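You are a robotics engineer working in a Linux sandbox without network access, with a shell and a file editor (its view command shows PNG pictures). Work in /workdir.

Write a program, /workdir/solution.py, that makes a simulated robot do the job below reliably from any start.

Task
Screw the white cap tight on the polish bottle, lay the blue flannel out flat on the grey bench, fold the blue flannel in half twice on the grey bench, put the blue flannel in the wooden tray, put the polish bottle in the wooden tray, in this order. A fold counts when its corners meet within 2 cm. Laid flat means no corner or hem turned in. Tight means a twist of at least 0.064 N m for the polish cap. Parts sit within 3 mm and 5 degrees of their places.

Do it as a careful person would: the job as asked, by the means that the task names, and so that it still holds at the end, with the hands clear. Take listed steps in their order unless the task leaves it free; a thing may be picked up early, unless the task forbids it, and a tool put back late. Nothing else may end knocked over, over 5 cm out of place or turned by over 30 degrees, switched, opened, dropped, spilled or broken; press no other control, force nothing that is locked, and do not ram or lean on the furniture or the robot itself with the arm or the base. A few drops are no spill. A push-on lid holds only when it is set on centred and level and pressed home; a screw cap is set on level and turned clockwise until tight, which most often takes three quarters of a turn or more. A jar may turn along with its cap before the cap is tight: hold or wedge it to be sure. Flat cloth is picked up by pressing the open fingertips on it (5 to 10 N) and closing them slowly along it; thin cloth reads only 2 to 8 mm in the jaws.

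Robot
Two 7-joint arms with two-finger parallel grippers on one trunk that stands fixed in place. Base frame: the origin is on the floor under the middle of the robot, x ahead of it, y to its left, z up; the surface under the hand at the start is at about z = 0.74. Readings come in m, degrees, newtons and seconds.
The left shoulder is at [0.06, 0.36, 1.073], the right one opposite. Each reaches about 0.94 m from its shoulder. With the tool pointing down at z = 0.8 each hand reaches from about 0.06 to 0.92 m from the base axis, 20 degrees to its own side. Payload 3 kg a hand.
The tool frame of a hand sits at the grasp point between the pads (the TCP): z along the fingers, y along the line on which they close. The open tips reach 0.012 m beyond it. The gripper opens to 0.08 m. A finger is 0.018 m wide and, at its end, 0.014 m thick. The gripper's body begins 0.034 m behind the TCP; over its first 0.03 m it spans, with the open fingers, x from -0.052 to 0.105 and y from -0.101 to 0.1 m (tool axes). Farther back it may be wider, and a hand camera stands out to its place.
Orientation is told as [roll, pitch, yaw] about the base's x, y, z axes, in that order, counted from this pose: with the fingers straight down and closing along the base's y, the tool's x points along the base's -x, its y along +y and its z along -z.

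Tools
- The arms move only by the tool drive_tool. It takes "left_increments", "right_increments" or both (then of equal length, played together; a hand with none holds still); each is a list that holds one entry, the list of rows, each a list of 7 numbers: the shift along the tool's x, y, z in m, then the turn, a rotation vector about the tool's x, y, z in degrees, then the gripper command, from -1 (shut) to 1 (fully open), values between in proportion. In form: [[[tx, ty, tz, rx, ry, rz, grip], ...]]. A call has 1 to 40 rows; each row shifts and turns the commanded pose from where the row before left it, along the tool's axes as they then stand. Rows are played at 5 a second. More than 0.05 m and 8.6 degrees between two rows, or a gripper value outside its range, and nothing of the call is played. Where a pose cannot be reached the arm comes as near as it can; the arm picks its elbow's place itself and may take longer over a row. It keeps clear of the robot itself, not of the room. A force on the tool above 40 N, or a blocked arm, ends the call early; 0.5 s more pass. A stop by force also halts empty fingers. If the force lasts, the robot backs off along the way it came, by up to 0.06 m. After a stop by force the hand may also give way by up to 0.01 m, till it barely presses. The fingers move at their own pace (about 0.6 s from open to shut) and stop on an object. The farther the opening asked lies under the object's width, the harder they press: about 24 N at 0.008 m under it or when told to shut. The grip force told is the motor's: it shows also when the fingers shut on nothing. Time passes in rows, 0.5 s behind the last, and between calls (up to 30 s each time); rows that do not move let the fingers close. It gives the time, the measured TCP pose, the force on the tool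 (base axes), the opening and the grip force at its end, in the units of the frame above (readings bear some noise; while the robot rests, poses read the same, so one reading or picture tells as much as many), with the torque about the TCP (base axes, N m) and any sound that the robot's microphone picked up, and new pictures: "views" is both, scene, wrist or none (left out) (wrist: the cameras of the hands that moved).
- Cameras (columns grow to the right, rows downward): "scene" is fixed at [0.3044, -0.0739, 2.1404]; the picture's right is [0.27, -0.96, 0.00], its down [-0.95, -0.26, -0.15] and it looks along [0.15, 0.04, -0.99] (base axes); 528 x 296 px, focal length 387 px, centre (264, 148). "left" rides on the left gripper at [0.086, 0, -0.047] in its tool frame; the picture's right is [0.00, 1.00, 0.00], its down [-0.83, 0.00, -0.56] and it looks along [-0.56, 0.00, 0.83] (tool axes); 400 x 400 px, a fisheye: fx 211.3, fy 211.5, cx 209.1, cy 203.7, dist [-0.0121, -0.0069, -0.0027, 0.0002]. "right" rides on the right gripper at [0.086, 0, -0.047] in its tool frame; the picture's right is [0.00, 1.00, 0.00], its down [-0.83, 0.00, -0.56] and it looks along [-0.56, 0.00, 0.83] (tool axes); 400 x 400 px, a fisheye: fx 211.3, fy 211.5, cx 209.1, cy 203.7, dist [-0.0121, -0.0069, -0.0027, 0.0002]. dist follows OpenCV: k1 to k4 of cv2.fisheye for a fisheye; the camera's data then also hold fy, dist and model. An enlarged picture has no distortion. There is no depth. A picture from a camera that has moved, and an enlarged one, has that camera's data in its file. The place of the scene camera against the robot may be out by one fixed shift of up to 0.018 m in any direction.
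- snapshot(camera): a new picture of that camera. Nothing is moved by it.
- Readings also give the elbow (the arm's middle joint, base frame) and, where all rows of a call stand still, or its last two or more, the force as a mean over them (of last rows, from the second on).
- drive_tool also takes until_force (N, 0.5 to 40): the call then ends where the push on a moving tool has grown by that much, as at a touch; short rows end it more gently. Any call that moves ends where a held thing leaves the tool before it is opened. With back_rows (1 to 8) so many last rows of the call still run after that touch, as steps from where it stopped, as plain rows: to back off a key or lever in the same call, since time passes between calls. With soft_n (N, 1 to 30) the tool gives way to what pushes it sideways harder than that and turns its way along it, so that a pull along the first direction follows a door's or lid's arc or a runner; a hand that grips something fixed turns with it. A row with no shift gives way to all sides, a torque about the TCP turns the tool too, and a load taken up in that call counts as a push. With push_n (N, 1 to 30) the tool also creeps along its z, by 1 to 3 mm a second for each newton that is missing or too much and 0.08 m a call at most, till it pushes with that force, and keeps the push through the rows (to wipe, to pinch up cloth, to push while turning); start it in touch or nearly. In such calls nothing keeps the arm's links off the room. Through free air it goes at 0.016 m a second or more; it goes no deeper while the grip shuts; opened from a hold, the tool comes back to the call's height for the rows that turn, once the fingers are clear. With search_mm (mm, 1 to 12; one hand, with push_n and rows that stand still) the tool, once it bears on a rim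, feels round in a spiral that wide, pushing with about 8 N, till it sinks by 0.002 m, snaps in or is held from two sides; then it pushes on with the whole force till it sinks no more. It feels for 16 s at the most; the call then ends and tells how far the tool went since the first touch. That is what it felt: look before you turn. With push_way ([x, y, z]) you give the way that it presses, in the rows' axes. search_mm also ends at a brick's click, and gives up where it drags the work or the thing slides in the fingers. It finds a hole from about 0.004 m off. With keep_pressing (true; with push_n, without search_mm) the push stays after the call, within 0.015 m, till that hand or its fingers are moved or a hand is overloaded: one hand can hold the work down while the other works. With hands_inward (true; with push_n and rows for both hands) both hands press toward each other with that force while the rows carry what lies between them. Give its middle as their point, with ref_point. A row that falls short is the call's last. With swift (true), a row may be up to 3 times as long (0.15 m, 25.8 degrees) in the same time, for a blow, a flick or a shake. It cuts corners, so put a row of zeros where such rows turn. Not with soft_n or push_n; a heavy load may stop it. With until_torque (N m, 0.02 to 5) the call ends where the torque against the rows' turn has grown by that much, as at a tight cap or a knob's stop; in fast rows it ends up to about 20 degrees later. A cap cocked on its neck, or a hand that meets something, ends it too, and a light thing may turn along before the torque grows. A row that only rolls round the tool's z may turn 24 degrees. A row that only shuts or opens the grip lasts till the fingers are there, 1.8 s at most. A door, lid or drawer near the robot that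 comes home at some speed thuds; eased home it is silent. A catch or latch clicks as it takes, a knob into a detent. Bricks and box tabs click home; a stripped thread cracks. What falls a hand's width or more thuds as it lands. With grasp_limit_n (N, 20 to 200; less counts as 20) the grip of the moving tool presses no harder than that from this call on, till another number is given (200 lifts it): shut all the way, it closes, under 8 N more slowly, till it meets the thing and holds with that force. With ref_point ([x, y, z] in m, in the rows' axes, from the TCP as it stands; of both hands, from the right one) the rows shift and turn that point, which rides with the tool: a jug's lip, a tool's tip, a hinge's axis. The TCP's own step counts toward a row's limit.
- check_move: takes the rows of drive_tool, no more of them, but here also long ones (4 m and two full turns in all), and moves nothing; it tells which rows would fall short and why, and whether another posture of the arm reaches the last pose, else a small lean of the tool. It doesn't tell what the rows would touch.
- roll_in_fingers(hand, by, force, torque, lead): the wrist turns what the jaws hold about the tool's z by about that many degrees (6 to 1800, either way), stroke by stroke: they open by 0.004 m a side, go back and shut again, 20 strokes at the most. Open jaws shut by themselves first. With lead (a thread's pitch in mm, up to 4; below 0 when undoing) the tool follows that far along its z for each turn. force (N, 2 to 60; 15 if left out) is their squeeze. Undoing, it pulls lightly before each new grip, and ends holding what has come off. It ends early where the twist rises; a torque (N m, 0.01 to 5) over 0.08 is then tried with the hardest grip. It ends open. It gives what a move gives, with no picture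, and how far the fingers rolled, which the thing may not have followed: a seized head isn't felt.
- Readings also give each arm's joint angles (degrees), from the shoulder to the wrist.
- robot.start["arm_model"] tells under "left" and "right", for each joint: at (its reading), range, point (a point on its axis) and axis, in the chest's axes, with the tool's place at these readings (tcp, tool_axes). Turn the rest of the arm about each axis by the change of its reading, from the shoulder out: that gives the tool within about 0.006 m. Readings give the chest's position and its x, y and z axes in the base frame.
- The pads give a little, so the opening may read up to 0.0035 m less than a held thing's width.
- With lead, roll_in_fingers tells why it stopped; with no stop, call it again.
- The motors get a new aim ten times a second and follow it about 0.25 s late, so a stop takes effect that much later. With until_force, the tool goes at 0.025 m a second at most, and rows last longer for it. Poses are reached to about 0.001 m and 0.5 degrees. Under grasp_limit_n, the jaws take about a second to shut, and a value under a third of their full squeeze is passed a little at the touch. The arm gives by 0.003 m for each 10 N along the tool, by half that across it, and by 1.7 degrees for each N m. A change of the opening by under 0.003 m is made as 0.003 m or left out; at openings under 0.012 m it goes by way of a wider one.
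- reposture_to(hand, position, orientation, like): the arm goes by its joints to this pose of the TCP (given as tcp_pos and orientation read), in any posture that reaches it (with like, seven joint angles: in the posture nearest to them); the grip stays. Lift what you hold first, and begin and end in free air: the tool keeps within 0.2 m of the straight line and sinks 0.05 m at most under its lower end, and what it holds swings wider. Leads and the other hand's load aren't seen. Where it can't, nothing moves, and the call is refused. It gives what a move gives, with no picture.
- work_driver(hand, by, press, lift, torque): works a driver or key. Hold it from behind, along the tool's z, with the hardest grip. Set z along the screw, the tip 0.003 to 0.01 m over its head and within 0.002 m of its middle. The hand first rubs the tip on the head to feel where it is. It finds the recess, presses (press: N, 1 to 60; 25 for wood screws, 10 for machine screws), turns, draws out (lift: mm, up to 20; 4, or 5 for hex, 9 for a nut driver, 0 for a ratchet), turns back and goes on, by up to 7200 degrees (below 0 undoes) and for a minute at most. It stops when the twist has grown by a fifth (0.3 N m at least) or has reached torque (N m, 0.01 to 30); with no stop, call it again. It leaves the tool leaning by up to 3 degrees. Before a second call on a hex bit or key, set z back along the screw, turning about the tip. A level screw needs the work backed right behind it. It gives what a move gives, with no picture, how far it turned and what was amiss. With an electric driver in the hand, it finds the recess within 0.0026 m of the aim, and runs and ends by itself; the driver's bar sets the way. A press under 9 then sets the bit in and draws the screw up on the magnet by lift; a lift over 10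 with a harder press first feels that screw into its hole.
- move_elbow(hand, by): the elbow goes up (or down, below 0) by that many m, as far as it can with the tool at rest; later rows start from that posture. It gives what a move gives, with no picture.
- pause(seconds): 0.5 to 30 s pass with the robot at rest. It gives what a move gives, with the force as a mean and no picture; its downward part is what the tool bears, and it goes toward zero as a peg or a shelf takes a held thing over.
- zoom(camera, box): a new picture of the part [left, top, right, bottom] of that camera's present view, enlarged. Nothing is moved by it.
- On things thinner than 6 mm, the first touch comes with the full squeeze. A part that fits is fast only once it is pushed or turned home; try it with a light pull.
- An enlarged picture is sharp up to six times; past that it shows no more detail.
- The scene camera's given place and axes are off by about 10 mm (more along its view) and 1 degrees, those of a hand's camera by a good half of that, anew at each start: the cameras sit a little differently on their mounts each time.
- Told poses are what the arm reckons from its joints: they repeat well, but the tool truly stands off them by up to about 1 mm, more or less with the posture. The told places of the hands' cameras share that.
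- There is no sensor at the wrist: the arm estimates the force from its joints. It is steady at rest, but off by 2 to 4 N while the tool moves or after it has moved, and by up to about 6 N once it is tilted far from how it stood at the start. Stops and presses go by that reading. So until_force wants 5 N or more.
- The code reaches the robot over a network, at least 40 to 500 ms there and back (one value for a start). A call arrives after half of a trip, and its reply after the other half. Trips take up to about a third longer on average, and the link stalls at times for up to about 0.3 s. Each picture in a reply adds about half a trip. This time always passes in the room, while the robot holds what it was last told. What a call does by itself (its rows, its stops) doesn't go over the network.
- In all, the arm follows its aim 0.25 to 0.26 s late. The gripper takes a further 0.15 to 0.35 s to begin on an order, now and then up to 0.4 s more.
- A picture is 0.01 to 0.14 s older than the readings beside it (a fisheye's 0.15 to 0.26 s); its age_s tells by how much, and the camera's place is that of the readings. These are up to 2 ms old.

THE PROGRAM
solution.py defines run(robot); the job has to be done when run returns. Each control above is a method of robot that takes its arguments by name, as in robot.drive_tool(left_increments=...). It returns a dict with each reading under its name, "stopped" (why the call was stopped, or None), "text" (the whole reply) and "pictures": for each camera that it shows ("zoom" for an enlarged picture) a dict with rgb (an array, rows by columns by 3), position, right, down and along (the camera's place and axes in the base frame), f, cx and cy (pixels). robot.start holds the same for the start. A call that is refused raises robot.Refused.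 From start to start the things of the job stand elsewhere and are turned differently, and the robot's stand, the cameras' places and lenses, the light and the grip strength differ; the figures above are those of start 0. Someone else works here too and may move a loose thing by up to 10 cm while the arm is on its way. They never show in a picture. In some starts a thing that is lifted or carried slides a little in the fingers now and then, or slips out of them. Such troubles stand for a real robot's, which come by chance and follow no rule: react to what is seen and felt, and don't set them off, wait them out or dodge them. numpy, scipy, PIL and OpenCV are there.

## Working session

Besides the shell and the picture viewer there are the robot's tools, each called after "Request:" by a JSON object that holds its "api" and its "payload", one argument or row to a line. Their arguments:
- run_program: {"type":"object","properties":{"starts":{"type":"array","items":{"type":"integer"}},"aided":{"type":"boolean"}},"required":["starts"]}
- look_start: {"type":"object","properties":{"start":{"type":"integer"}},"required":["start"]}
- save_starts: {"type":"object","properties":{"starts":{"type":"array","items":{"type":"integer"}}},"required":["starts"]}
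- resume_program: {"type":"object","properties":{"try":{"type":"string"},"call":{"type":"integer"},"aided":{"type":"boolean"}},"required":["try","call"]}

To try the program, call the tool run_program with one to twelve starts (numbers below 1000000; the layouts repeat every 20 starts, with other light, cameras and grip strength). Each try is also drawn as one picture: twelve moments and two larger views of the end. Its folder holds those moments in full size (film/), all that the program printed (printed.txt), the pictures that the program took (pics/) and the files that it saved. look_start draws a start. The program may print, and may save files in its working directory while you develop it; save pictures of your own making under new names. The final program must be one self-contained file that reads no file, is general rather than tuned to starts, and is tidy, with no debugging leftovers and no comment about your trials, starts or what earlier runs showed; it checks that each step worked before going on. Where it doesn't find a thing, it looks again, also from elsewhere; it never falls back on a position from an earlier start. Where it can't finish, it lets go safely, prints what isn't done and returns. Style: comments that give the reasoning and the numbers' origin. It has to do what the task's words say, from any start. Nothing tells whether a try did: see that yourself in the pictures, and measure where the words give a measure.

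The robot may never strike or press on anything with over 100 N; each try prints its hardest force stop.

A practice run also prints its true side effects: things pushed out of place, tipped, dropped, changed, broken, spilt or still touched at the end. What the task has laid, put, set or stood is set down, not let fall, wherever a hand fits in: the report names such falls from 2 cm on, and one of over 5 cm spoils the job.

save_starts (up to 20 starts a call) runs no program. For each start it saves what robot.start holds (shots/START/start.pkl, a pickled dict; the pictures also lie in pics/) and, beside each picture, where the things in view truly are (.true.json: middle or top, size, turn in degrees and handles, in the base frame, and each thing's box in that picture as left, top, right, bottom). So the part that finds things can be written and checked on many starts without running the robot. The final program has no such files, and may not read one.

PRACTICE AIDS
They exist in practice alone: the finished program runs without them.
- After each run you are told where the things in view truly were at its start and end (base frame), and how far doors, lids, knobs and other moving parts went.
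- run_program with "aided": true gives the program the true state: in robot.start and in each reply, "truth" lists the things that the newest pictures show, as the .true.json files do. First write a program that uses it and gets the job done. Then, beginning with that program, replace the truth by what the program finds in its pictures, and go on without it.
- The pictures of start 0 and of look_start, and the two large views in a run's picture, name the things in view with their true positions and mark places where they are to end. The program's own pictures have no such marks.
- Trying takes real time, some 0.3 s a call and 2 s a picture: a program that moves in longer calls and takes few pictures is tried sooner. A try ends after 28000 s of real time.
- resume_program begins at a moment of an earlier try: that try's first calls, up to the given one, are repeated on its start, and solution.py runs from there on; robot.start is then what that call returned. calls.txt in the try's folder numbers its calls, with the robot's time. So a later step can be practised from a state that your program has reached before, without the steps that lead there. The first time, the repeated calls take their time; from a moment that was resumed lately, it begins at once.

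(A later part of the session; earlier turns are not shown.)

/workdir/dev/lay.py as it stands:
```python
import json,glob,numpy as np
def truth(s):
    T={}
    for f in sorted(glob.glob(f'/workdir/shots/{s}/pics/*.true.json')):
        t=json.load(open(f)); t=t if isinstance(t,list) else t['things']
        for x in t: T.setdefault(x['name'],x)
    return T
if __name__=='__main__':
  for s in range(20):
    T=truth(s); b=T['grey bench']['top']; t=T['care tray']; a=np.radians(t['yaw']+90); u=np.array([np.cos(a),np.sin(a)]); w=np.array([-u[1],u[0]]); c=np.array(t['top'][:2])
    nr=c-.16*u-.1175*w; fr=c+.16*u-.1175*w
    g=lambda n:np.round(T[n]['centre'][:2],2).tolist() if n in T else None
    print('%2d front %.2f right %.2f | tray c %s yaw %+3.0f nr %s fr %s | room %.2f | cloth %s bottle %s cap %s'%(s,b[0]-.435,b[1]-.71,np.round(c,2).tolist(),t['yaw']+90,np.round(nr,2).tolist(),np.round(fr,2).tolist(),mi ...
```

```bash
cd /workdir; cat src/b_vision.py
```

```text
# ---------------------------------------------------------------- cameras

def project(picture, points):
    ray = np.asarray(points, float) - picture["position"]
    x, y, z = ray @ picture["right"], ray @ picture["down"], ray @ picture["along"]
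    if picture.get("model") == "fisheye":
        radius = np.hypot(x, y) + 1e-12
        angle = np.arctan2(radius, z)
        scale = angle * np.polyval([*picture["dist"][::-1], 1], angle ** 2) / radius
    else:
        scale = 1 / np.maximum(z, 1e-6)
    return np.stack([picture["cx"] + picture["f"] * x * scale,
                     picture["cy"] + picture.get("fy", picture["f"]) * y * scale], -1)


def remounted(picture, error):
    """The picture with its camera shifted and turned by the mount's error, given in tool axes."""
    axes, change = picture["tool"], error - picture.get("error", 0)
    turn = Rotation.from_rotvec(axes @ change[3:]).as_matrix()
    return dict(picture, error=error, position=picture["position"] + axes @ change[:3],
                **{name: turn @ picture[name] for name in ("right", "down", "along")})


def find_pads(pictures, tcp):
    """The last picture, a point on each open pad, and the pixels at which these show.

    The pads are the only thing that is dark in pictures from different places. The point is where
    a pad's end meets its innermost bulge, at (0.0065, +-0.0368, 0.011) in the tool frame."""
    axes = pictures[-1]["tool"]
    grey = np.max([p["rgb"].mean(2) / np.median(p["rgb"][100:300, 100:300]) for p in pictures], 0)
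    grey = cv2.GaussianBlur(grey, (0, 0), 0.7)
    seen = []
    for side in (-1, 1):
        corner = project(pictures[-1], tcp + axes @ [0, side * 0.043, 0.003]).astype(int) - 45
        patch = cv2.resize(grey[corner[1]:corner[1] + 90, corner[0]:corner[0] + 90], None,
                           fx=4, fy=4, interpolation=cv2.INTER_CUBIC)
        dark = patch < 0.52 * np.percentile(patch, 4) + 0.48 * np.median(patch)
        dark = cv2.morphologyEx(dark.astype("u1"), cv2.MORPH_OPEN, disc(25))
        _, labels, stats, middles = cv2.connectedComponentsWithStats(dark)
        weight = stats[1:, cv2.CC_STAT_AREA] / (1 + ((middles[1:] - 180) ** 2).sum(1) / 100 ** 2)
        if len(weight) == 0:
            return None
        rows, columns = np.nonzero(labels == 1 + np.argmax(weight))
        if not 8000 < len(rows) < 30000:        # a pad covers about 28 x 42 px, here 4 times enlarged
            return None
        end = np.percentile(rows, 2)
        bulge = np.percentile(columns[rows < end + 104], 50 - 48 * side)
        seen.append(corner + (np.array([bulge, end]) + 0.5) / 4 - 0.5)
    marks = tcp + np.array([[0.0065, -0.0368, 0.011], [0.0065, 0.0368, 0.011]]) @ axes.T
    return pictures[-1], marks, np.array(seen)


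def fit_mount(pads, views=()):
    """The mount's error that best explains where the pads show and, in `views`, the same points
    on the bench as (picture, places). Returns it with the points' true places and the misfit."""
    spread = np.repeat([0.005, 0.009], 3)       # of the mounts: half the scene camera's, in m and radians
    known = [(pads[0], pads[1], pads[2])] if pads else []
    shown = [(picture, project(picture, on_bench(places))) for picture, places in views]

    def misfit(x):
        off = [(project(remounted(p, x[:6]), marks) - seen) / 0.7 for p, marks, seen in known]
        off += [(project(remounted(p, x[:6]), on_bench(x[6:])) - seen) / 0.4 for p, seen in shown]
        return np.concatenate([x[:6] / spread] + [part.ravel() for part in off])

    fit = least_squares(misfit, np.append(np.zeros(6), views[0][1] if views else []), x_scale=0.005)
    return fit.x[:6], fit.x[6:].reshape(-1, 2), fit.cost


def on_bench(places, z=BENCH + 0.002):
    places = np.reshape(places, (-1, 2))
    return np.c_[places, np.full(len(places), z)]


def disc(size):
    return cv2.getStructuringElement(cv2.MORPH_ELLIPSE, (size, size))


class Plan:
    """A picture redrawn as seen from straight above, true to scale at one height."""

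    def __init__(self, pictures, middle, half, z=BENCH + 0.002, grain=0.001, below=0.25):
        self.grain, self.z = grain, z
        self.origin = np.asarray(middle, float)[:2] - half
        size = np.round(2 * np.broadcast_to(half, 2) / grain).astype(int)
        self.xy = self.place(np.stack(np.meshgrid(np.arange(size[0]), np.arange(size[1])), -1))
        points = np.dstack([self.xy, np.full(self.xy.shape[:2], z)])
        self.rgb = np.zeros((size[1], size[0], 3), "f4")
        self.seen = np.zeros((size[1], size[0]), bool)
        for picture in pictures:
            pixel = project(picture, points).astype("f4")
            height, width = picture["rgb"].shape[:2]
            inside = (pixel > 1).all(-1) & (pixel < [width - 2, height - 2]).all(-1)
            inside &= open_view(picture, points, below)
            rgb = cv2.remap(picture["rgb"], pixel[..., 0], pixel[..., 1], cv2.INTER_CUBIC)
            self.rgb[inside] = rgb[inside]
            self.seen |= inside

    def place(self, pixel):
        return self.origin + (np.asarray(pixel) + 0.5) * self.grain

    def tint(self, white):
        """Logarithms of red and of blue over green, less those of the grey bench."""
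        return tints(cv2.GaussianBlur(self.rgb, (0, 0), 0.8)) - white

    def outlines(self, mask):
        """The outlines of a mask's blobs in the base frame, the largest first."""
        found = cv2.findContours(mask.astype("u1"), cv2.RETR_EXTERNAL, cv2.CHAIN_APPROX_NONE)[0]
        return [self.place(c[:, 0]) for c in sorted(found, key=cv2.contourArea, reverse=True)]


def open_view(picture, points, below=0.25):
    """Which points lie within the lens's circle and short of the fingers, whose tips show
    14 degrees (a slope of 0.25) below its axis."""
    ray = points - picture["position"]
    along = ray @ picture["along"]
    return (along > 0.59 * np.linalg.norm(ray, axis=-1)) & (ray @ picture["down"] < below * along)


def tints(rgb):
    level = np.log(np.asarray(rgb, "f4") + 8)
    return level[..., [0, 2]] - level[..., [1]]


def area(outline):
    return cv2.contourArea(np.asarray(outline, "f4"))


# ---------------------------------------------------------------- the flannel in pictures

def blue_mask(plan, white):
    """The flannel is 0.75 bluer than red, so its edge lies at half that; the sheen on its
    ridges brings it down to 0.2. Teal things are no bluer than they are green."""
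    tint = plan.tint(white)
    blueness = (tint[..., 1] - tint[..., 0]) * (plan.seen & (tint[..., 1] > 0.04))
    sheen = cv2.erode((blueness > 0.18).astype("u1"), disc(5))
    return cv2.morphologyEx((blueness > 0.38) | sheen, cv2.MORPH_CLOSE, disc(3))


def flannel_outline(plan, white):
    """The outline of the largest blue patch, a point each millimetre, counter-clockwise."""
    found = plan.outlines(blue_mask(plan, white))
    if not found or area(found[0]) < 0.02 ** 2:
        return None
    line = gaussian_filter1d(found[0], 1.0, axis=0, mode="wrap")
    if cv2.contourArea(line.astype("f4"), True) < 0:
        line = line[::-1]
    line = np.vstack([line, line[:1]])
    length = np.append(0, np.cumsum(np.linalg.norm(np.diff(line, axis=0), axis=1)))
    steps = np.arange(0, length[-1], 0.001)
    return np.stack([np.interp(steps, length, line[:, k]) for k in (0, 1)], 1)


BLUNT = 3.0      # the flaw from which a bend no longer passes for a corner


class Corner:
    """A corner of an outline: tip, way (unit bisector, inward), angle, index on the outline,
    and flaw: about 1 or less for a cut corner lying flat, more for the rounded bend of a fold."""

    def __init__(self, outline, index):
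        hems, bend = [], 0
        for side in (-1, 1):
            hem = outline[(index + side * np.arange(4, 25)) % len(outline)]
            middle = hem.mean(0)
            along, across = np.linalg.svd(hem - middle)[2]
            hems.append((middle, along * np.sign(along @ (middle - outline[index]))))
            bend = max(bend, np.abs((hem - middle) @ across).max())
        (a, along_a), (b, along_b) = hems
        self.tip = a + along_a * np.linalg.lstsq(np.c_[along_a, -along_b], b - a, rcond=None)[0][0]
        self.way = unit(along_a + along_b)
        self.angle = np.degrees(np.arccos(np.clip(along_a @ along_b, -1, 1)))
        self.index = index
        blunt = np.linalg.norm(outline - self.tip, axis=1).min()
        self.flaw = abs(self.angle - 90) / 25 + bend / 0.001 + max(0, blunt - 0.002) / 0.002


def inner_angles(outline, arm):
    """The angle at each point of an outline, between the points `arm` millimetres to either side."""
    back, ahead = np.roll(outline, arm, 0) - outline, np.roll(outline, -arm, 0) - outline
    cross = ahead[:, 0] * back[:, 1] - ahead[:, 1] * back[:, 0]
    return np.degrees(np.arctan2(cross, (back * ahead).sum(1))) % 360


def corners_of(outline, arm=12, widest=135):
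    """Where the outline bends outward by more than 45 degrees within `arm` millimetres."""
    angle = inner_angles(outline, arm)
    sharpest = np.min([np.roll(angle, k) for k in range(-arm, arm + 1)], 0)
    return [Corner(outline, i) for i in np.nonzero((angle < widest) & (angle == sharpest))[0]]


def holds_on(outline, point):
    """The places to pinch: corners, blunt bends, under which a corner is often tucked, and
    the place nearest to a point."""
    found = [c for c in corners_of(outline) if c.flaw < BLUNT]
    nearest = np.linalg.norm(outline - point, axis=1).argmin()
    for bend in corners_of(outline, 40) + [Corner(outline, nearest)]:
        tip = outline[bend.index]
        if all(np.linalg.norm(c.tip - tip) > 0.035 for c in found):
            bend.tip, bend.flaw = tip, BLUNT
            bend.way = leftward(unit(outline[(bend.index + 25) % len(outline)] - outline[bend.index - 25]))
            found.append(bend)
    return found


class Sheet:
    """Straight lines through the four sides of an outline. Their `corners` come in the order
    near left, near right, far right, far left; `gaps` tells how far the cloth stays off each,
    `points` its angle there, and `dent` how far it strays from the lines elsewhere."""

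    def __init__(self, outline):
        box = cv2.boxPoints(cv2.minAreaRect(outline.astype("f4"))).astype(float)
        box = box[np.argsort([(bearing(p - box.mean(0)) - 90) % 360 for p in box])]
        sides = np.roll(box, -1, 0) - box
        depths = np.array([(outline - a) @ leftward(unit(side)) for a, side in zip(box, sides)])
        normals, offsets = [], []
        for k, (a, side) in enumerate(zip(box, sides)):
            hem = outline[(depths.argmin(0) == k) & (np.abs((outline - a) @ side / (side @ side) - 0.5) < 0.38)]
            line = [*unit(side), *a]
            if len(hem) > 20:
                line = cv2.fitLine((1000 * hem).astype("f4"), cv2.DIST_HUBER, 0, 0.01, 0.01).ravel() / [1, 1, 1000, 1000]
            normals.append(leftward(line[:2]))
            offsets.append(normals[-1] @ line[2:])
        normals, offsets = np.array(normals), np.array(offsets)
        self.place(np.array([np.linalg.lstsq(normals[[k - 1, k]], offsets[[k - 1, k]], rcond=None)[0]
                             for k in range(4)]))
        to_corners = np.linalg.norm(outline[:, None] - self.corners, axis=-1)
        self.gaps = to_corners.min(0)
        self.points = np.array([inner_angles(outline, 7)[near].min() for near in (to_corners < self.gaps + 0.002).T])
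        self.dent = np.abs(outline @ normals.T - offsets).min(1)[to_corners.min(1) > 0.05].max(initial=0)
        self.outline = outline

    def place(self, corners):
        self.corners, self.middle = corners, corners.mean(0)
        lengthwise = (corners[2] + corners[3] - corners[0] - corners[1]) / 2
        self.ahead, self.length = unit(lengthwise), np.linalg.norm(lengthwise)
        self.left = leftward(self.ahead)
        self.width = (corners[0] + corners[3] - corners[1] - corners[2]) @ self.left / 2


def edge_along(outline, point, way):
    """Where the outline is met on going from `point` along `way`, over a fingertip's width."""
    ahead, aside = ((outline - point) @ np.c_[way, leftward(way)]).T
    met = ahead[(np.abs(aside) < 0.008) & (ahead > 0)]
    if len(met) == 0:
        raise Failed("an edge of the flannel is not to be seen")
    return point + way * np.median(met[met < met.min() + 0.015])


# ---------------------------------------------------------------- the hard things in pictures

TRAY = np.array([0.32, 0.235])      # outside; its rim is 0.025 high and 0.005 thick
RIM, FLOOR = BENCH + 0.025, BENCH + 0.005
CAP_RADIUS, CAP_HEIGHT = 0.0125, 0.017
NECK = BENCH + 0.1055               # the white insert in the bottle's mouth, 0.0165 across
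CAPPED = BENCH + 0.108              # the top of the cap once it is screwed down
BOTTLE_RADIUS = 0.021


def grey_mask(plan, white):
    """The bare bench: no tint, and neither much darker nor much lighter than most of it."""
    level = cv2.GaussianBlur(plan.rgb.mean(2), (0, 0), 0.8)
    plain = plan.seen & (np.abs(plan.tint(white)).max(2) < 0.07)
    usual = np.percentile(level[plain], 60) if plain.any() else 1
    return plain & (level > 0.55 * usual) & (level < 1.35 * usual)


def front_edge(picture, white):
    """The x of the bench's front edge, where the largest grey patch ends toward the robot.
    About 0.007 m of that patch is the slab's front face."""
    plan = Plan([picture], (0.42, picture["position"][1]), (0.27, 0.2), z=BENCH, grain=0.002)
    grey = cv2.morphologyEx(grey_mask(plan, white).astype("u1"), cv2.MORPH_OPEN, disc(9))
    _, labels, stats, _ = cv2.connectedComponentsWithStats(grey)
    bench = labels == 1 + np.argmax(stats[1:, cv2.CC_STAT_AREA])
    return 0.007 + plan.origin[0] + plan.grain * np.median(bench.argmax(1)[bench.any(1)])


class Tray:
    """`along` points down its length, away from the robot, and `across` to its left."""

    def __init__(self, middle, yaw):
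        self.middle, self.along, self.across = np.array(middle), heading(yaw), heading(yaw + 90)
        self.right = self.at(0, -TRAY[1] / 2)[1] - TRAY[0] / 2 * abs(self.along[1])

    def at(self, along, across):
        return self.middle + along * self.along + across * self.across

    def local(self, points):
        return (np.asarray(points) - self.middle) @ np.c_[self.along, self.across]

    def outside(self, points):
        return (np.abs(self.local(points)) - TRAY / 2).max(-1)


def find_tray(picture, white):
    """Fits the tray's outline to a dark brown patch: red 0.37 over green, where the light
    wood of the next bench has 0.17. The flannel may lie in it."""
    plan = Plan([picture], (0.7, picture["position"][1]), (0.38, 0.5), z=RIM, grain=0.002)
    tint = plan.tint(white)
    brown = plan.seen & (tint[..., 0] > 0.24) & (tint[..., 1] < -0.1)
    inner = cv2.erode(plan.seen.astype("u1"), disc(7))
    for outline in plan.outlines(cv2.morphologyEx(brown.astype("u1"), cv2.MORPH_CLOSE, disc(3)))[:3]:
        column, row = ((outline - plan.origin) / plan.grain).astype(int).T
        edge = outline[inner[row, column] > 0]
        middle, _, yaw = cv2.minAreaRect(outline.astype("f4"))
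        if len(edge) < 150:
            continue
        fit = least_squares(lambda p: Tray(p[:2], p[2]).outside(edge) + 0.001, [*middle, (yaw + 45) % 90 - 45],
                            loss="cauchy", f_scale=0.004, x_scale=[0.01, 0.01, 3])
        tray = Tray(fit.x[:2], fit.x[2])
        on_rim = tray.local(edge[np.abs(fit.fun) < 0.008])
        if len(on_rim) > 0.5 * len(edge) and np.all(np.ptp(on_rim, axis=0) > (0.1, 0.21)):
            return tray
    return None


def white_discs(picture, white, middle, half, z, radius):
    """Middles of white discs of this radius at this height, the clearest first. A third of
    the rim may be faint, since a cap's white wall adjoins its top on the camera's side."""
    plan = Plan([picture], middle, half, z, 0.0005 if half < 0.08 else 0.001, below=0.42)
    level = cv2.GaussianBlur(np.log(np.maximum(plan.rgb[..., 2], 0) + 8), (0, 0), 0.7)
    ways = heading(np.arange(0, 360, 15)).T

    def ring(image, size):
        return np.array([cv2.warpAffine(image, np.c_[np.eye(2), -way * size / plan.grain], image.shape[::-1])
                         for way in ways])

    score = np.sort(ring(level, radius - 0.003) - ring(level, radius + 0.003), 0)[8]
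    plain = (plan.seen & (np.abs(plan.tint(white)).max(2) < 0.12)).astype("f4")
    score *= (ring(plain, radius / 2).mean(0) > 0.8) & (ring(plan.seen.astype("f4"), radius + 0.004).min(0) > 0.9)
    steps = ring(level, radius - 0.001) - ring(level, radius + 0.001)
    near = int(0.007 / plan.grain)
    peaks = np.argwhere((score > 0.1) & (score == cv2.dilate(score, disc(3 * near | 1))))
    found = []
    for row, column in sorted(peaks, key=lambda p: -score[tuple(p)]):
        part = np.s_[row - near:row + near + 1, column - near:column + near + 1]
        free = ways @ unit(plan.xy[row, column] - picture["position"][:2]) > -0.3
        fit = np.tanh(steps[free][(np.s_[:], *part)] / 0.3).mean(0)
        weight = np.maximum(fit - 0.85 * fit.max(), 1e-6)
        found.append(np.average(plan.xy[part].reshape(-1, 2), 0, weight.ravel()))
    return found


def colours_round(picture, xy, radius, z):
    ring = on_bench(xy + radius * heading(np.arange(0, 360, 15)).T, z)
    pixel = project(picture, ring).astype("f4")[None]
    return cv2.remap(picture["rgb"], pixel[..., 0], pixel[..., 1], cv2.INTER_LINEAR)[0]


def amber(tint):
    """The bottle is 1.0 redder than blue; the tray has 0.6."""
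    return (tint[..., 0] - tint[..., 1] > 0.72) & (tint[..., 1] < -0.25)


def find_bottles(picture, white, middle, half, capped, floor=BENCH):
    """The bottle is a white top over an amber shoulder."""
    z, radius = (CAPPED, CAP_RADIUS) if capped else (NECK, 0.0082)
    for xy in white_discs(picture, white, middle, half, z + floor - BENCH, radius):
        if amber(tints(colours_round(picture, xy, 0.017, floor + 0.075)) - white).mean() > 0.5:
            yield xy


class Cap:
    """A spot that may be the cap. Seen from straight above it is `upright` if it is a full disc.
    On its side it is a block, 0.017 m long in the direction `axis`; open end up it is hollow."""

    def __init__(self, outline, plan, lighter, brown):
        box = cv2.boxPoints(cv2.minAreaRect(1000 * outline.astype("f4"))).astype(float) / 1000
        short, long = sorted(np.diff(box[:3], axis=0), key=np.linalg.norm)
        self.xy, self.sides = box.mean(0), np.linalg.norm([short, long], axis=1)
        away = np.linalg.norm(plan.xy - self.xy, axis=-1)
        middle, rim = np.median(lighter[away < 0.005]), np.percentile(lighter[abs(away - 0.011) < 0.0015], 60)
        hollow = middle < 0.7 * rim
        self.axis = None if hollow or self.sides[0] > max(0.0205, 0.86 * self.sides[1]) else bearing(short)
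        self.upright = not hollow and self.axis is None
        # The cap is 1.5 times as light as the bench and lies apart; the bottle's white top has amber by it.
        round_it = plan.seen & (abs(away - 0.025) < 0.007)
        self.likely = ((rim > 1.03 if hollow else middle > 1.4) and brown[away < 0.025].mean() < 0.04
                       and np.sum(abs(lighter[round_it] - 0.9) < 0.3) > 0.7 * round_it.sum())


def find_caps(picture, white, middle, half):
    """Untinted spots of the cap's size: light ones, and dark ones for its inside."""
    plan = Plan([picture], middle, half, BENCH + CAP_HEIGHT)
    if not plan.seen.any():
        return
    blue = np.where(plan.seen, plan.rgb[..., 2], np.median(plan.rgb[plan.seen, 2])).clip(0, 255).astype("u1")
    lighter = (cv2.GaussianBlur(blue, (0, 0), 0.8) + 8.0) / (cv2.medianBlur(blue, 61) + 8.0)
    tint = plan.tint(white)
    plain = plan.seen & (np.abs(tint).max(2) < 0.15)
    for mask in (lighter > 1.25, lighter < 0.75):
        for outline in plan.outlines(cv2.morphologyEx((plain & mask).astype("u1"), cv2.MORPH_CLOSE, disc(3))):
            if 0.012 ** 2 < area(cv2.convexHull(outline.astype("f4"))) < 0.033 ** 2:
                cap = Cap(outline, plan, lighter, plan.seen & amber(tint))
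                if cap.likely and 0.013 < cap.sides[0] and cap.sides[1] < 0.04:
                    yield cap
```

```bash
cd /workdir; cat src/e_bottle.py
```

```text
# ---------------------------------------------------------------- the bottle

CAP_GRIP = 0.015                # TCP over the ground for taking the cap: the tips stay 0.003 m off it
SEATED = NECK + 0.005           # TCP height when the cap so held sits on the thread; it screws down 0.005 m
BODY_GRIP = 0.079               # TCP over the bottle's foot: the pads under its shoulder, the palm over its cap
EYE = 0.045                     # TCP over the cap and over the neck for a last look: the same, so errors cancel


class Bottle:
    def __init__(self, arms, eyes, site, flannel):
        self.arms, self.eyes, self.site, self.flannel = arms, eyes, site, flannel
        self.xy = self.cap = self.lie = None
        self.capped, self.pushes = False, 0
        for hand, picture in site.pictures.items():
            view = picture, eyes.white[hand], np.array([site.front + 0.14, site.tray.middle[1]]), 0.33
            self.xy = self.bottle_in(*view) if self.xy is None else self.xy
            self.cap = self.cap_in(*view) if self.cap is None else self.cap

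    def ground(self, xy):
        return FLOOR if self.site.tray.outside(xy) < 0 else BENCH

    # Each finder takes a picture and the square to search in it, and returns a place or None.

    def bottle_in(self, picture, white, middle, half):
        return next((xy for capped in (self.capped, not self.capped)
                     for xy in find_bottles(picture, white, middle, half, capped, self.ground(middle))), None)

    def cap_in(self, picture, white, middle, half):
        """Also notes how the cap lies."""
        caps = [cap for cap in find_caps(picture, white, middle, half) if cap.xy[0] > self.site.front]
        self.lie = min(caps, key=lambda cap: abs(cap.sides[1] - 2 * CAP_RADIUS), default=None)
        return self.lie and self.lie.xy

    def cap_top_in(self, picture, white, middle, _):
        tops = white_discs(picture, white, middle, 0.03, self.ground(middle) + CAP_HEIGHT, CAP_RADIUS)
        return tops[0] if tops else None

    def search(self, finder, guess):
        """Looks from above where a thing was last, then all along the bench's front and into the tray."""
        site = self.site
        places = [np.array([site.front + x, site.tray.middle[1] + y])
                  for x, y in ((0.12, 0), (0.12, -0.2), (0.12, 0.2), (0.12, -0.4), (0.36, 0), (0.36, -0.3))]
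        if guess is not None:
            places = [guess] + sorted(places, key=lambda xy: np.linalg.norm(xy - guess))
        for xy in places:
            hand = handier(xy)
            picture = self.eyes.survey(hand, xy, 0.12, 0, height=1.04)
            found = finder(picture, self.eyes.white[hand], xy, 0.2)
            keep('search', picture, self.eyes.white[hand], xy, found)  # DEV
            if found is not None:
                return found
        return None

    def look_down(self, hand, finder, xy, yaw):
        """A thing's place as seen from straight above it, or None."""
        for _ in range(3):
            picture = self.eyes.survey(hand, xy, 0, yaw, height=0.93)
            seen = finder(picture, self.eyes.white[hand], xy, 0.075)
            keep('down', picture, self.eyes.white[hand], xy, seen, finder.__name__)  # DEV
            if seen is None or np.linalg.norm(seen - xy) < 0.015:
                break
            xy = seen
        return seen

    def home_in(self, hand, finder, q):
        """Brings the hand to pose q and then right over the thing that it sees there, which may
        have been moved meanwhile. Returns the thing's place, or None."""
        arms = self.arms
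        arms.must({hand: [moved(arms.pose[hand], z=max(CLEAR, arms.pose[hand][2])), moved(q, z=max(CLEAR, q[2]))]}, turn=8.4)
        for _ in range(4):
            arms.must({hand: [q]}, look=True, **({"until_force": 8} if q[2] < CLEAR else {}))
            picture, white = self.eyes.picture(hand), self.eyes.white[hand]
            xy = finder(picture, white, q[:2], 0.06)
            keep('home', picture, white, q, xy, finder.__name__)  # DEV
            if xy is None or np.linalg.norm(xy - q[:2]) < 0.005:
                return xy
            q = moved(q, xy - q[:2])
        return None

    def look_at(self, hand):
        seen = self.look_down(hand, self.bottle_in, self.xy, bearing(outward(hand, self.xy)))
        if seen is None:
            raise Failed("the bottle is not where it was")
        self.xy = seen

    def locate(self):
        self.xy = self.search(self.bottle_in, self.xy)
        if self.xy is None:
            raise Failed("the bottle is not to be seen")

    def release(self, hand, opening):
        """Takes the load off, since the arm would spring down by as much as it gives, and opens."""
        arms = self.arms
        push = max(0, arms.reply[hand + "_contact_force"][2])
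        arms.go({hand: [moved(arms.pose[hand], up=0.0003 * push), None]})
        arms.go({hand: [(None, opening)]})

    def check_width(self, hand, width):
        if not -0.0035 < self.arms.width[hand] - width < 0.002:
            raise Failed("the jaws do not hold what they should")

    def free_yaw(self, hand, xy):
        """The yaw at which the gripper keeps off the bottle and its fingers off the tray's rim."""
        def cost(yaw):
            ahead, aside = (self.xy - xy) @ np.c_[heading(yaw), heading(yaw + 90)]
            body = min(max(abs(ahead) - 0.035, abs(aside) - 0.1), max(abs(ahead + 0.03) - 0.08, abs(aside) - 0.035))
            rim = np.abs(self.site.tray.outside(xy + np.outer([-0.03, 0.03], heading(yaw + 90)))).min()
            return max(0, 0.045 - body) + max(0, 0.018 - rim) + abs(yaw - straight) * 1e-5

        straight = bearing(outward(hand, xy))
        return min((straight + off for off in range(-180, 181, 10) if yaw_fits(hand, xy, straight + off)), key=cost)

    def find_cap(self):
        """Looks straight down on the cap. Returns the hand that does so."""
        for _ in range(5):
            if self.cap is not None:
                hand = handier(self.cap, self.xy)
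                seen = self.look_down(hand, self.cap_in, self.cap, self.free_yaw(hand, self.cap))
                if seen is not None:
                    self.cap = seen
                    return hand
            self.cap = self.search(self.cap_in, self.xy if self.cap is None else self.cap)
            if self.cap is None and self.pushes < 2:
                self.pushes += 1
                self.flannel.push_aside()
            elif self.cap is None:
                break
        self.capped = True      # the bottle is the one place left to try
        raise Failed("the cap is not to be seen")

    def grip_cap(self, hand, q):
        arms = self.arms
        arms.must({hand: [moved(q, up=0.025)]})
        arms.must({hand: [q]}, step=0.005, until_force=6)
        arms.must({hand: [(None, 0.0)]})

    def put_cap(self, hand, lean):
        """Sets the cap down in the tray, where it cannot roll off and the hand has room to lean."""
        arms, tray = self.arms, self.site.tray
        self.cap = tray.at(-0.045, 0)
        q = pose(self.cap, FLOOR + 0.017 + lean * 0.00008, bearing(tray.along) - 180 * SIDE[hand], lean * tray.along)
        arms.must({hand: [moved(arms.pose[hand], z=CLEAR), moved(q, z=CLEAR, lean=(0, 0)), moved(q, up=0.02)]}, turn=8.4)
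        arms.go({hand: [q]}, step=0.004, until_force=6)
        arms.must({hand: [(None, arms.width[hand] + 0.01)] * 4})
        arms.must({hand: [moved(q, up=0.04), moved(q, z=CLEAR, lean=(0, 0))]}, turn=8.4)

    def tip_over(self, hand):
        """Tips a cap that lies on its side or open end up onto its next face, which takes up to 62
        degrees. The gripper's body lets the hand lean 22 toward its camera and 50 away from it."""
        arms, tray, axis = self.arms, self.site.tray, self.lie.axis
        q = pose(self.cap, self.ground(self.cap) + CAP_GRIP, self.free_yaw(hand, self.cap))
        if np.linalg.norm(self.cap - tray.at(-0.045, 0)) < 0.05:
            back = bearing(tray.along) - 180 * SIDE[hand]
            yaw = back if axis is None else back + wrap(2 * (axis - back)) / 2
            yaw = yaw if yaw_fits(hand, q, yaw) else yaw + 180 * SIDE[hand]
            q = moved(q, up=0.002, yaw=yaw, lean=22 * heading(yaw))
        arms.must({hand: [(moved(q, z=CLEAR), 0.046)]}, turn=8.4)
        self.grip_cap(hand, q)
        if arms.width[hand] < CAP_HEIGHT - 0.004:
            raise Failed("the cap is not in the jaws")
        self.put_cap(hand, 50)
        things('tipped')  # DEV

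    def take_cap(self):
        """Returns the hand that holds it, open end down."""
        arms = self.arms
        for _ in range(8):
            hand = self.find_cap()
            print('# lie', _r(1000 * self.lie.sides, 1), self.lie.upright, self.lie.axis, TRUTH.get('polish cap'))  # DEV
            if np.linalg.norm(self.cap - self.xy) < 0.085:      # the gripper's body would meet the bottle
                self.move(max((self.before_tray(y) for y in (-0.08, 0.085)), key=lambda xy: np.linalg.norm(xy - self.cap)))
            elif self.lie.upright:
                break
            else:
                self.tip_over(hand)
        else:
            raise Failed("the cap does not stand upright")
        yaw, ground = self.free_yaw(hand, self.cap), self.ground(self.cap)
        arms.must({hand: [(None, 0.046)]})
        xy = self.home_in(hand, self.cap_top_in, pose(self.cap, ground + CAP_HEIGHT + EYE, yaw))
        if xy is None:
            raise Failed("the cap is not where it was")
        self.grip_cap(hand, pose(xy, ground + CAP_GRIP, yaw))
        self.check_width(hand, 2 * CAP_RADIUS)
        arms.must({hand: [pose(xy, NECK + EYE, yaw)]}, step=0.03)
        self.cap = xy
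        return hand

    def set_cap(self, hand):
        """The cap clears the neck by 0.001 m; where it bears on the rim, it is tried farther and
        farther aside, on a lattice whose points leave no more than that between them."""
        arms = self.arms
        # the wrist stays as it was over the cap, so that the arm's own errors cancel too
        twist = arms.pose[hand][3] - bearing(outward(hand, self.cap))
        lattice = sorted(((i + j % 2 / 2, 0.87 * j) for i in range(-2, 3) for j in range(-2, 3)),
                         key=lambda p: np.hypot(p[0], 1.1 * p[1]))[:19]
        for _ in range(3):
            yaw = bearing(outward(hand, self.xy)) + twist
            xy = self.home_in(hand, self.bottle_in, pose(self.xy, NECK + EYE, yaw))
            self.check_width(hand, 2 * CAP_RADIUS)
            if xy is None:
                xy = self.bottle_in(self.eyes.survey(hand, self.xy, 0.12, height=1.04), self.eyes.white[hand], self.xy, 0.2)
                self.xy = self.xy if xy is None else xy
                continue
            for ahead, aside in 0.0018 * np.array(lattice):
                self.xy = xy + ahead * heading(yaw) + aside * heading(yaw + 90)
                q = pose(self.xy, SEATED + 0.013, yaw)
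                arms.must({hand: [moved(arms.pose[hand], z=max(q[2], arms.pose[hand][2])), moved(q, up=0.002), q]}, step=0.01)
                touched = not arms.go({hand: [moved(q, up=-0.019)]}, step=0.002, until_force=5)
                things('set')  # DEV
                self.check_width(hand, 2 * CAP_RADIUS)
                if not touched:
                    break
                if arms.pose[hand][2] < SEATED + 0.003:
                    self.capped = True
                    return
            arms.must({hand: [moved(arms.pose[hand], z=NECK + EYE)]})
        self.put_cap(hand, 0)
        raise Failed("the cap does not go on the bottle's neck")

    def turn_cap(self, hand):
        """Turns the cap clockwise while pressing the bottle onto the bench. It takes a turn and a half
        to its stop; then the bottle turns along, against a friction of 26 N x 0.3 x 0.014 m = 0.11 N m."""
        arms = self.arms
        yaw = bearing(outward(hand, self.xy)) + 150 - 45 * SIDE[hand]       # from here the wrist has 290 degrees
        strokes = [(12, 290), (12, 270), (20, 150), (26, 45)]
        if arms.opening[hand] == 0:
            strokes.insert(0, (12, np.clip(arms.pose[hand][3] - yaw + 290, 8, 120)))
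        for push, angle in strokes:
            if arms.opening[hand] > 0:
                arms.must({hand: [pose(self.xy, max(arms.pose[hand][2], SEATED - 0.002), arms.pose[hand][3])]})
                arms.must({hand: [moved(arms.pose[hand], yaw=yaw)]}, turn=20)
                arms.must({hand: [pose(self.xy, SEATED - 0.003, yaw), (None, 0.0)]})
            self.check_width(hand, 2 * CAP_RADIUS)
            here = arms.pose[hand]
            arms.must({hand: [None] * int(push / 4) + [moved(here, yaw=here[3] - angle)]},
                      turn=min(20, angle / 8), push_n=push)
            things('turned')  # DEV
            self.xy = arms.pose[hand][:2]
            self.release(hand, 0.04)

    def cap_height(self, hand):
        """Feels how far the top stands over that of a cap that is screwed down; a bare neck gives -0.005."""
        arms = self.arms
        self.look_at(hand)
        q = pose(self.xy, CAPPED + TIPS + 0.015, arms.pose[hand][3])
        arms.must({hand: [(moved(q, up=0.02), 0.0), q, None]})
        arms.go({hand: [moved(q, up=-0.025)]}, step=0.002, until_force=5)
        height = arms.pose[hand][2] - TIPS - CAPPED
        print('# cap height', height)  # DEV
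        arms.must({hand: [q, (None, 0.04)]})
        return height

    def let_go(self):
        """Sets down what a hand still holds, and lifts both hands clear."""
        arms = self.arms
        for hand in HANDS:
            if arms.opening[hand] < 0.002 and arms.width[hand] > 0.01:
                arms.go({hand: [moved(arms.pose[hand], z=BENCH + CAP_GRIP)]}, until_force=5)
                self.release(hand, min(0.08, arms.width[hand] + 0.02))
            if arms.pose[hand][2] < CLEAR:
                arms.go({hand: [moved(arms.pose[hand], z=CLEAR + 0.02)]})

    def close(self):
        """Screws the cap on tight."""
        lost = self.xy is None
        for _ in range(10):
            try:
                if lost:
                    self.locate()
                if self.capped:
                    hand = handier(self.xy)
                    self.capped = self.cap_height(hand) > -0.0025
                if not self.capped:
                    hand = self.take_cap()
                    self.set_cap(hand)
                self.turn_cap(hand)
                if abs(self.cap_height(hand)) < 0.0017:
                    return
            except Failed as trouble:
                print('# trouble', trouble); things('trouble')  # DEV
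                self.let_go()
                lost = True
        raise Failed("the cap is not screwed on")

    def carry(self, hand, spot):
        arms = self.arms
        # it is taken with the lean that the far end of its way needs, so that it stays upright
        far = max(self.xy, spot, key=lambda xy: np.linalg.norm(xy - SHOULDER[hand][:2]))
        q = reaching(hand, pose(far, BENCH + BODY_GRIP, bearing(outward(hand, far))), 25)
        if q is None:
            raise Failed("the bottle's place is out of reach")
        start, end = (moved(q, xy - far, z=self.ground(xy) + BODY_GRIP) for xy in (self.xy, spot))
        arms.must({hand: [(moved(start, z=CAPPED + EYE), 0.07), moved(start, z=CAPPED + 0.03)]})
        arms.must({hand: [start]}, until_force=6)
        arms.must({hand: [(None, 0.0)]})
        self.check_width(hand, 2 * BOTTLE_RADIUS)
        over = RIM + BODY_GRIP + 0.017
        arms.must({hand: [moved(start, z=over), moved(end, z=over), moved(end, up=0.02)]}, step=0.02)
        self.xy = spot
        arms.go({hand: [moved(end, up=-0.008)]}, step=0.003, until_force=5)
        self.release(hand, 0.07)
        things('moved')  # DEV

    def move(self, spot):
        """Stands the bottle on a spot."""
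        for _ in range(6):
            try:
                hand = handier(self.xy, spot)
                self.look_at(hand)
                if np.linalg.norm(self.xy - spot) < 0.012:
                    return
                self.carry(hand, spot)
            except Failed as trouble:
                print('# trouble', trouble); things('trouble')  # DEV
                self.let_go()
                self.locate()
        raise Failed("the bottle could not be moved")

    def before_tray(self, across):
        """A spot on the free strip between the tray and the bench's edge."""
        near = self.site.tray.at(-TRAY[0] / 2, across)
        return np.array([(self.site.front + near[0]) / 2, near[1]])

    def stand_aside(self):
        """The left gripper needs 0.19 m beside the flannel."""
        if self.xy[1] < self.site.left + 0.19:
            self.move(np.maximum(self.before_tray(0.085), (0, self.site.left + 0.22)))

    def into_tray(self, outline):
        """Stands it between the flannel, whose outline is given, and the tray's far end."""
        self.site.look_at_tray()
        tray = self.site.tray
        last = TRAY[0] / 2 - 0.005 - BOTTLE_RADIUS
        first = min(last, tray.local(outline)[:, 0].max() + BOTTLE_RADIUS)
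        self.move(tray.at(min(first + 0.025, (first + last) / 2), 0.05))
```

```bash
cd /workdir; python3 dev/lay.py; cat dev/st.py; ls runs/066_start290; python3 dev/st.py '066*' '.' '.'
```

```text
 0 front 0.31 right -0.59 | tray c [0.64, -0.01] yaw -12 nr [0.46, -0.1] fr [0.77, -0.16] | room 0.43 | cloth [0.52, -0.34] bottle [0.39, -0.17] cap [0.39, -0.02]
 1 front 0.31 right -0.59 | tray c [0.62, 0.02] yaw  +2 nr [0.46, -0.1] fr [0.78, -0.09] | room 0.49 | cloth [0.58, -0.37] bottle [0.41, 0.14] cap [0.32, -0.17]
 2 front 0.36 right -0.54 | tray c [0.75, 0.08] yaw  -1 nr [0.59, -0.03] fr [0.91, -0.04] | room 0.50 | cloth [0.63, -0.33] bottle [0.52, -0.02] cap [0.5, 0.06]
 3 front 0.41 right -0.49 | tray c [0.71, 0.1] yaw  +3 nr [0.56, -0.02] fr [0.88, -0.0] | room 0.47 | cloth [0.63, -0.26] bottle [0.44, 0.3] cap [0.46, -0.03]
 4 front 0.31 right -0.59 | tray c [0.62, -0.02] yaw  +3 nr [0.46, -0.14] fr [0.78, -0.13] | room 0.45 | cloth [0.53, -0.34] bottle [0.37, -0.09] cap [0.37, -0.02]
 5 front 0.26 right -0.44 | tray c [0.63, 0.15] yaw  +0 nr [0.47, 0.04] fr [0.79, 0.04] | room 0.48 | cloth [0.51, -0.22] bottle [0.4, 0.24] cap [0.41, 0.01]
 6 front 0.26 right -0.64 | tray c [0.51, -0.06] yaw  +6 nr [0.36, -0.2] fr [0.68, -0.16] | room 0.45 | cloth [0.45, -0.41] bottle [0.39, -0.25] cap [0.3, 0.14]
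 7 front 0.31 right -0.59 | tray c [0.72, 0.01] yaw +11 nr [0.58, -0.13] fr [0.9, -0.07] | room 0.46 | cloth [0.6, -0.4] bottle [0.48, -0.01] cap [0.36, 0.11]
 8 front 0.26 right -0.34 | tray c [0.62, 0.26] yaw  +2 nr [0.46, 0.14] fr [0.78, 0.15] | room 0.48 | cloth [0.47, -0.08] bottle [0.4, 0.23] cap [0.44, 0.05]
 9 front 0.36 right -0.54 | tray c [0.72, 0.03] yaw  -2 nr [0.56, -0.08] fr [0.88, -0.09] | room 0.45 | cloth [0.57, -0.32] bottle [0.49, 0.13] cap [0.48, 0.04]
10 front 0.26 right -0.64 | tray c [0.54, -0.04] yaw  -3 nr [0.38, -0.15] fr [0.7, -0.17] | room 0.48 | cloth [0.53, -0.47] bottle [0.32, 0.03] cap [0.32, -0.07]
11 front 0.41 right -0.49 | tray c [0.77, 0.11] yaw +11 nr [0.63, -0.04] fr [0.95, 0.02] | room 0.45 | cloth [0.63, -0.28] bottle [0.55, -0.06] cap [0.5, 0.18]
12 front 0.41 right -0.59 | tray c [0.75, 0.01] yaw  +5 nr [0.6, -0.12] fr [0.92, -0.09] | room 0.47 | cloth [0.68, -0.38] bottle [0.5, 0.05] cap [0.53, -0.1]
13 front 0.41 right -0.49 | tray c [0.72, 0.08] yaw  +5 nr [0.57, -0.05] fr [0.89, -0.02] | room 0.44 | cloth [0.61, -0.26] bottle [0.46, 0.25] cap [0.44, -0.03]
14 front 0.26 right -0.54 | tray c [0.56, 0.05] yaw  +8 nr [0.42, -0.09] fr [0.73, -0.04] | room 0.45 | cloth [0.54, -0.29] bottle [0.34, -0.01] cap [0.35, 0.17]
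15 front 0.26 right -0.44 | tray c [0.61, 0.14] yaw  -7 nr [0.44, 0.04] fr [0.75, -0.0] | room 0.44 | cloth [0.48, -0.21] bottle [0.3, -0.01] cap [0.37, 0.25]
16 front 0.41 right -0.69 | tray c [0.7, -0.09] yaw  -2 nr [0.54, -0.2] fr [0.86, -0.22] | room 0.48 | cloth [0.71, -0.46] bottle [0.49, 0.03] cap [0.46, -0.16]
17 front 0.26 right -0.64 | tray c [0.63, -0.03] yaw  -1 nr [0.47, -0.14] fr [0.79, -0.15] | room 0.50 | cloth [0.5, -0.39] bottle [0.34, 0.04] cap [0.37, -0.28]
18 front 0.36 right -0.54 | tray c [0.73, 0.03] yaw  -1 nr [0.57, -0.08] fr [0.89, -0.09] | room 0.46 | cloth [0.66, -0.28] bottle [0.49, 0.03] cap [0.47, 0.16]
19 front 0.36 right -0.59 | tray c [0.62, -0.02] yaw  -1 nr [0.46, -0.13] fr [0.78, -0.14] | room 0.45 | cloth [0.68, -0.34] bottle [0.44, -0.21] cap [0.43, 0.15]
# compact summary: corner offsets (mm) from their mean, and the largest distance
import sys,glob,re,numpy as np,ast
for f in sorted(glob.glob('/workdir/runs/'+sys.argv[1]+'/log.txt'),key=lambda f:int(f.split('start')[-1].split('/')[0])):
    print('==',f.split('/')[-2]); L=open(f).read().split('\n')
    for i,l in enumerate(L):
        m=re.match(r'S (\w+) (\[\[.*\]\]) (\S+) (\S+)',l)
        if m and re.match(sys.argv[2],m[1]):
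            C=np.array(ast.literal_eval(m[2]))*1000; D=np.linalg.norm(C[:,None]-C[None],axis=-1); v=lambda d:'(%d,%d)'%tuple(np.round(d[:2]))
            if float(m[3])>0.7: s='sides %d %d %d %d'%(D[0,1],D[1,2],D[2,3],D[3,0])
            elif D.max()>250: s='0-3 %s 1-2 %s'%(v(C[0]-C[3]),v(C[1]-C[2]))
            else: s=' '.join(v(c-C[3]) for c in C[:3])+' at %s MAX %d'%(v(C[3]),D.max())
            print(' %-7s %s top%d z%s %s'%(m[1],m[3],1000*float(m[4])-740,','.join('%d'%z for z in C[:,2]-739.5),s),*re.findall(r' (w\d+\.\d)',L[i-1]))
        elif l.startswith(('FAILED',)) or (l.startswith('#') and len(sys.argv)>3 and re.search(sys.argv[3],l)): print(' ',l[:160])
        elif 'out of reach,' in l or 'above 40' in l: print(' ',l[:70], l[l.find('(row'):][:90])
c002_right.jpg
c003_zoom.jpg
c006_right.jpg
c007_right.jpg
c008_right.jpg
c009_right.jpg
c011_right.jpg
c012_zoom.jpg
calls.txt
film
film.png
keep.pkl
log.txt
pics
printed.txt
solution.py
== 066_start290
 fold2   0.26 top21 z3,11,11,1 (4,-5) (1,-12) (1,-6) at (586,-346) MAX 15 w79.5
  # sheet [0.199, 0.161, 0.001] [0.001, 0.003, 0.001, 0.003] [[0.395, -0.193], [0.392, -0.353], [0.588, -0.356], [0.596, -0.195]]
  # variant (0.036, 2, 1, 14)
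 touch   0.26 top21 z3,11,12,1 (4,-5) (1,-12) (1,-6) at (586,-346) MAX 15 w36.2
 shut    0.25 top21 z2,10,11,1 (4,-4) (0,-12) (1,-6) at (586,-345) MAX 15 w11.6
 scoop   0.22 top59 z3,11,12,1 (4,-4) (0,-11) (0,-4) at (586,-342) MAX 14 w3.5
 half    0.2 top99 z2,8,9,1 (4,-4) (0,-13) (1,-5) at (589,-222) MAX 14 w3.5
 down    0.22 top62 z9,18,18,6 (3,-3) (0,-7) (2,3) at (599,-107) MAX 13 w4.1
 tray    0.25 top28 z8,18,17,6 (3,-4) (0,-7) (2,3) at (599,-105) MAX 13 w36.5
  # sheet [0.2, 0.159, 0.003] [0.0, 0.003, 0.002, 0.003] [[0.415, 0.055], [0.403, -0.1], [0.604, -0.113], [0.614, 0.049]]
```

```bash
cd /workdir; for s in 961 962 963 969; do echo == $s; grep -n "meet the other" -B2 runs/060_start$s/log.txt | cut -c1-330 | head -8; done; python3 dev/st.py '06[3-9]*' 'tray' 'sheet' | grep -v '^==' | cut -c1-110
```

```text
== 961
134-# sheet [0.315, 0.195, 0.003] [0.007, 0.0, 0.001, 0.004] [[0.341, -0.146], [0.351, -0.34], [0.662, -0.332], [0.66, -0.137]]
135-112 fold_again:1079 t263+3.9(4) r[0.369, -0.319, 0.84][2, -13, 92] w43.8 F[2, -1, 0]  
136:113 fold_again:1079 t268+4.4(5) l[0.357, -0.161, 0.852][3, 0, -89] w43.5 F[0, 2, 0]  left hand out of reach, approached as far as the arm can: row 16 (row 16: the arm would meet the other arm; short by 0.016 m and 0.0 degrees)
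--
144-# sheet [0.315, 0.195, 0.003] [0.007, 0.0, 0.001, 0.003] [[0.341, -0.146], [0.351, -0.341], [0.662, -0.332], [0.66, -0.137]]
145-120 fold_again:1079 t284+3.7(4) r[0.368, -0.319, 0.84][2, -14, 91] w43.8 F[2, -1, 0]  
146:121 fold_again:1079 t288+4.4(5) l[0.36, -0.162, 0.85][3, 0, -88] w43.5 F[0, 0, 0]  left hand out of reach, approached as far as the arm can: row 16 (row 16: the arm would meet the other arm; short by 0.013 m and 0.0 degrees)
--
== 962
157-# sheet [0.315, 0.195, 0.002] [0.007, 0.0, 0.0, 0.001] [[0.367, -0.075], [0.373, -0.272], [0.684, -0.27], [0.687, -0.076]]
158-131 fold_again:1079 t305+4.0(4) r[0.39, -0.249, 0.839][-3, -14, 91] w43.9 F[-1, 0, 2]  
159:132 fold_again:1079 t309+3.9(5) l[0.384, -0.095, 0.844][3, 0, -90] w44.5 F[0, 1, 1]  left hand out of reach, approached as far as the arm can: row 14 (row 14: the arm would meet the other arm; short by 0.006 m and 0.0 degrees)
--
167-# sheet [0.316, 0.196, 0.002] [0.007, 0.0, 0.0, 0.001] [[0.368, -0.075], [0.374, -0.271], [0.685, -0.27], [0.688, -0.075]]
168-139 fold_again:1079 t325+3.5(4) r[0.39, -0.248, 0.839][-3, -14, 91] w43.9 F[0, 0, 0]  
169:140 fold_again:1079 t328+3.6(5) l[0.386, -0.095, 0.845][3, 0, -90] w44.5 F[-1, 0, 0]  left hand out of reach, approached as far as the arm can: row 14 (row 14: the arm would meet the other arm; short by 0.006 m and 0.0 degrees)
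--
== 963
60-50 pinch:744 t104+0.8(3) r[0.733, -0.236, 0.774][0, 0, 149] w2.5 F[0, 1, -1]  
61-51 hang_and_lay:847 t105+1.6(6) r[0.734, -0.236, 0.802][-19, -24, 153] w2.5 F[0, 1, 1]  
62:52 hang_and_lay:849 check left hand would fall short: row 11 (row 11: the arm would meet the other arm; short by 0.005 m and 2.0 degrees; another posture of the arm reaches the last pose)
--
158-# sheet [0.316, 0.195, 0.003] [0.006, 0.0, 0.001, 0.001] [[0.407, -0.09], [0.448, -0.28], [0.753, -0.228], [0.725, -0.034]]
159-132 fold_again:1079 t290+3.5(4) r[0.461, -0.254, 0.838][-3, -14, 100] w44.0 F[-1, -2, 2]  
160:133 fold_again:1079 t294+4.1(5) l[0.426, -0.104, 0.848][3, 0, -80] w44.2 F[1, 1, 1]  left hand out of reach, approached as far as the arm can: row 14 (row 14: the arm would meet the other arm; short by 0.012 m and 0.0 degrees)
--
== 969
125-104 fold_again:1079 t260+4.2(4) r[0.395, -0.305, 0.84][-3, -14, 91] w43.7 F[0, -1, -1]  
126-105 fold_again:1079 t265+4.3(5) l[0.385, -0.156, 0.84][3, 0, -90] w43.7 F[1, 1, 0]  
127:106 gather:995 t266+1.7(2) l[0.386, -0.157, 0.83][3, 0, -90] w43.7 F[0, 1, 0] r[0.396, -0.306, 0.816][-3, -14, 91] w43.7 F[-2, -1, 0]  left hand out of reach, approached as far as the arm can: row 1 (row 1: the arm would meet the other arm; short by 0.014 m and 0.0 degrees)
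--
136-113 fold_again:1079 t283+4.1(4) r[0.394, -0.305, 0.84][-3, -14, 91] w43.7 F[-1, -2, 0]  
137-114 fold_again:1079 t288+4.4(5) l[0.386, -0.153, 0.842][3, 0, -90] w43.7 F[0, 1, 0]  
138:115 gather:995 t290+1.8(2) l[0.386, -0.154, 0.834][3, 0, -90] w43.7 F[1, 0, 0] r[0.395, -0.306, 0.815][-3, -14, 91] w43.7 F[1, -1, 0]  left hand out of reach, approached as far as the arm can: row 1 (row 1: the arm would meet the other arm; short by 0.018 m and 0.0 degrees)
--
  # sheet [0.199, 0.161, 0.001] [0.001, 0.003, 0.0, 0.003] [[0.395, -0.193], [0.392, -0.353], [0.588, -0.356],
 tray    0.24 top51 z17,22,16,51 (21,13) (19,16) (19,28) at (575,-154) MAX 48 w64.4
  # sheet [0.193, 0.153, 0.005] [0.001, 0.003, 0.006, 0.001] [[0.418, 0.003], [0.404, -0.144], [0.593, -0.171]
  # sheet [0.199, 0.161, 0.001] [0.001, 0.003, 0.001, 0.003] [[0.395, -0.193], [0.392, -0.353], [0.588, -0.356
 tray    0.25 top28 z8,18,17,6 (3,-4) (0,-7) (2,3) at (599,-105) MAX 13 w36.5
  # sheet [0.2, 0.159, 0.003] [0.0, 0.003, 0.002, 0.003] [[0.415, 0.055], [0.403, -0.1], [0.604, -0.113], [0.6
  # sheet [0.199, 0.161, 0.001] [0.002, 0.003, 0.001, 0.003] [[0.396, -0.193], [0.391, -0.353], [0.588, -0.357
 tray    0.26 top31 z10,19,18,6 (4,-1) (1,0) (6,16) at (597,-113) MAX 20 w36.0
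  # sheet [0.199, 0.159, 0.002] [0.001, 0.002, 0.002, 0.002] [[0.418, 0.056], [0.404, -0.101], [0.603, -0.115]
  # sheet [0.199, 0.161, 0.001] [0.001, 0.003, 0.001, 0.003] [[0.395, -0.193], [0.392, -0.353], [0.588, -0.356
 tray    0.27 top28 z9,19,14,6 (3,-3) (0,-4) (13,25) at (602,-114) MAX 32 w35.7
  # sheet [0.202, 0.162, 0.003] [0.001, 0.003, 0.007, 0.006] [[0.419, 0.043], [0.406, -0.111], [0.614, -0.12],
  # sheet [0.199, 0.161, 0.001] [0.001, 0.003, 0.001, 0.003] [[0.395, -0.193], [0.392, -0.353], [0.588, -0.356
 tray    0.25 top47 z46,47,15,43 (4,7) (-2,21) (10,28) at (571,-158) MAX 40 w45.5
  # sheet [0.202, 0.163, 0.002] [0.001, 0.004, 0.002, 0.014] [[0.411, 0.005], [0.379, -0.147], [0.576, -0.166]
  # sheet [0.199, 0.161, 0.001] [0.001, 0.003, 0.001, 0.003] [[0.395, -0.193], [0.392, -0.353], [0.588, -0.356
 tray    0.25 top28 z3,11,12,1 (4,-4) (0,-11) (1,-4) at (585,-283) MAX 14 w36.0
  # sheet [0.199, 0.142, 0.001] [0.001, 0.003, 0.0, 0.001] [[0.402, -0.139], [0.391, -0.281], [0.587, -0.294],
  # sheet [0.199, 0.161, 0.001] [0.001, 0.003, 0.001, 0.003] [[0.395, -0.193], [0.392, -0.353], [0.588, -0.356
 tray    0.26 top32 z13,19,16,6 (5,-1) (4,16) (11,27) at (580,-129) MAX 30 w35.7
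  # sheet [0.2, 0.163, 0.002] [0.0, 0.003, 0.003, 0.002] [[0.411, 0.05], [0.387, -0.111], [0.589, -0.132], [0.
```

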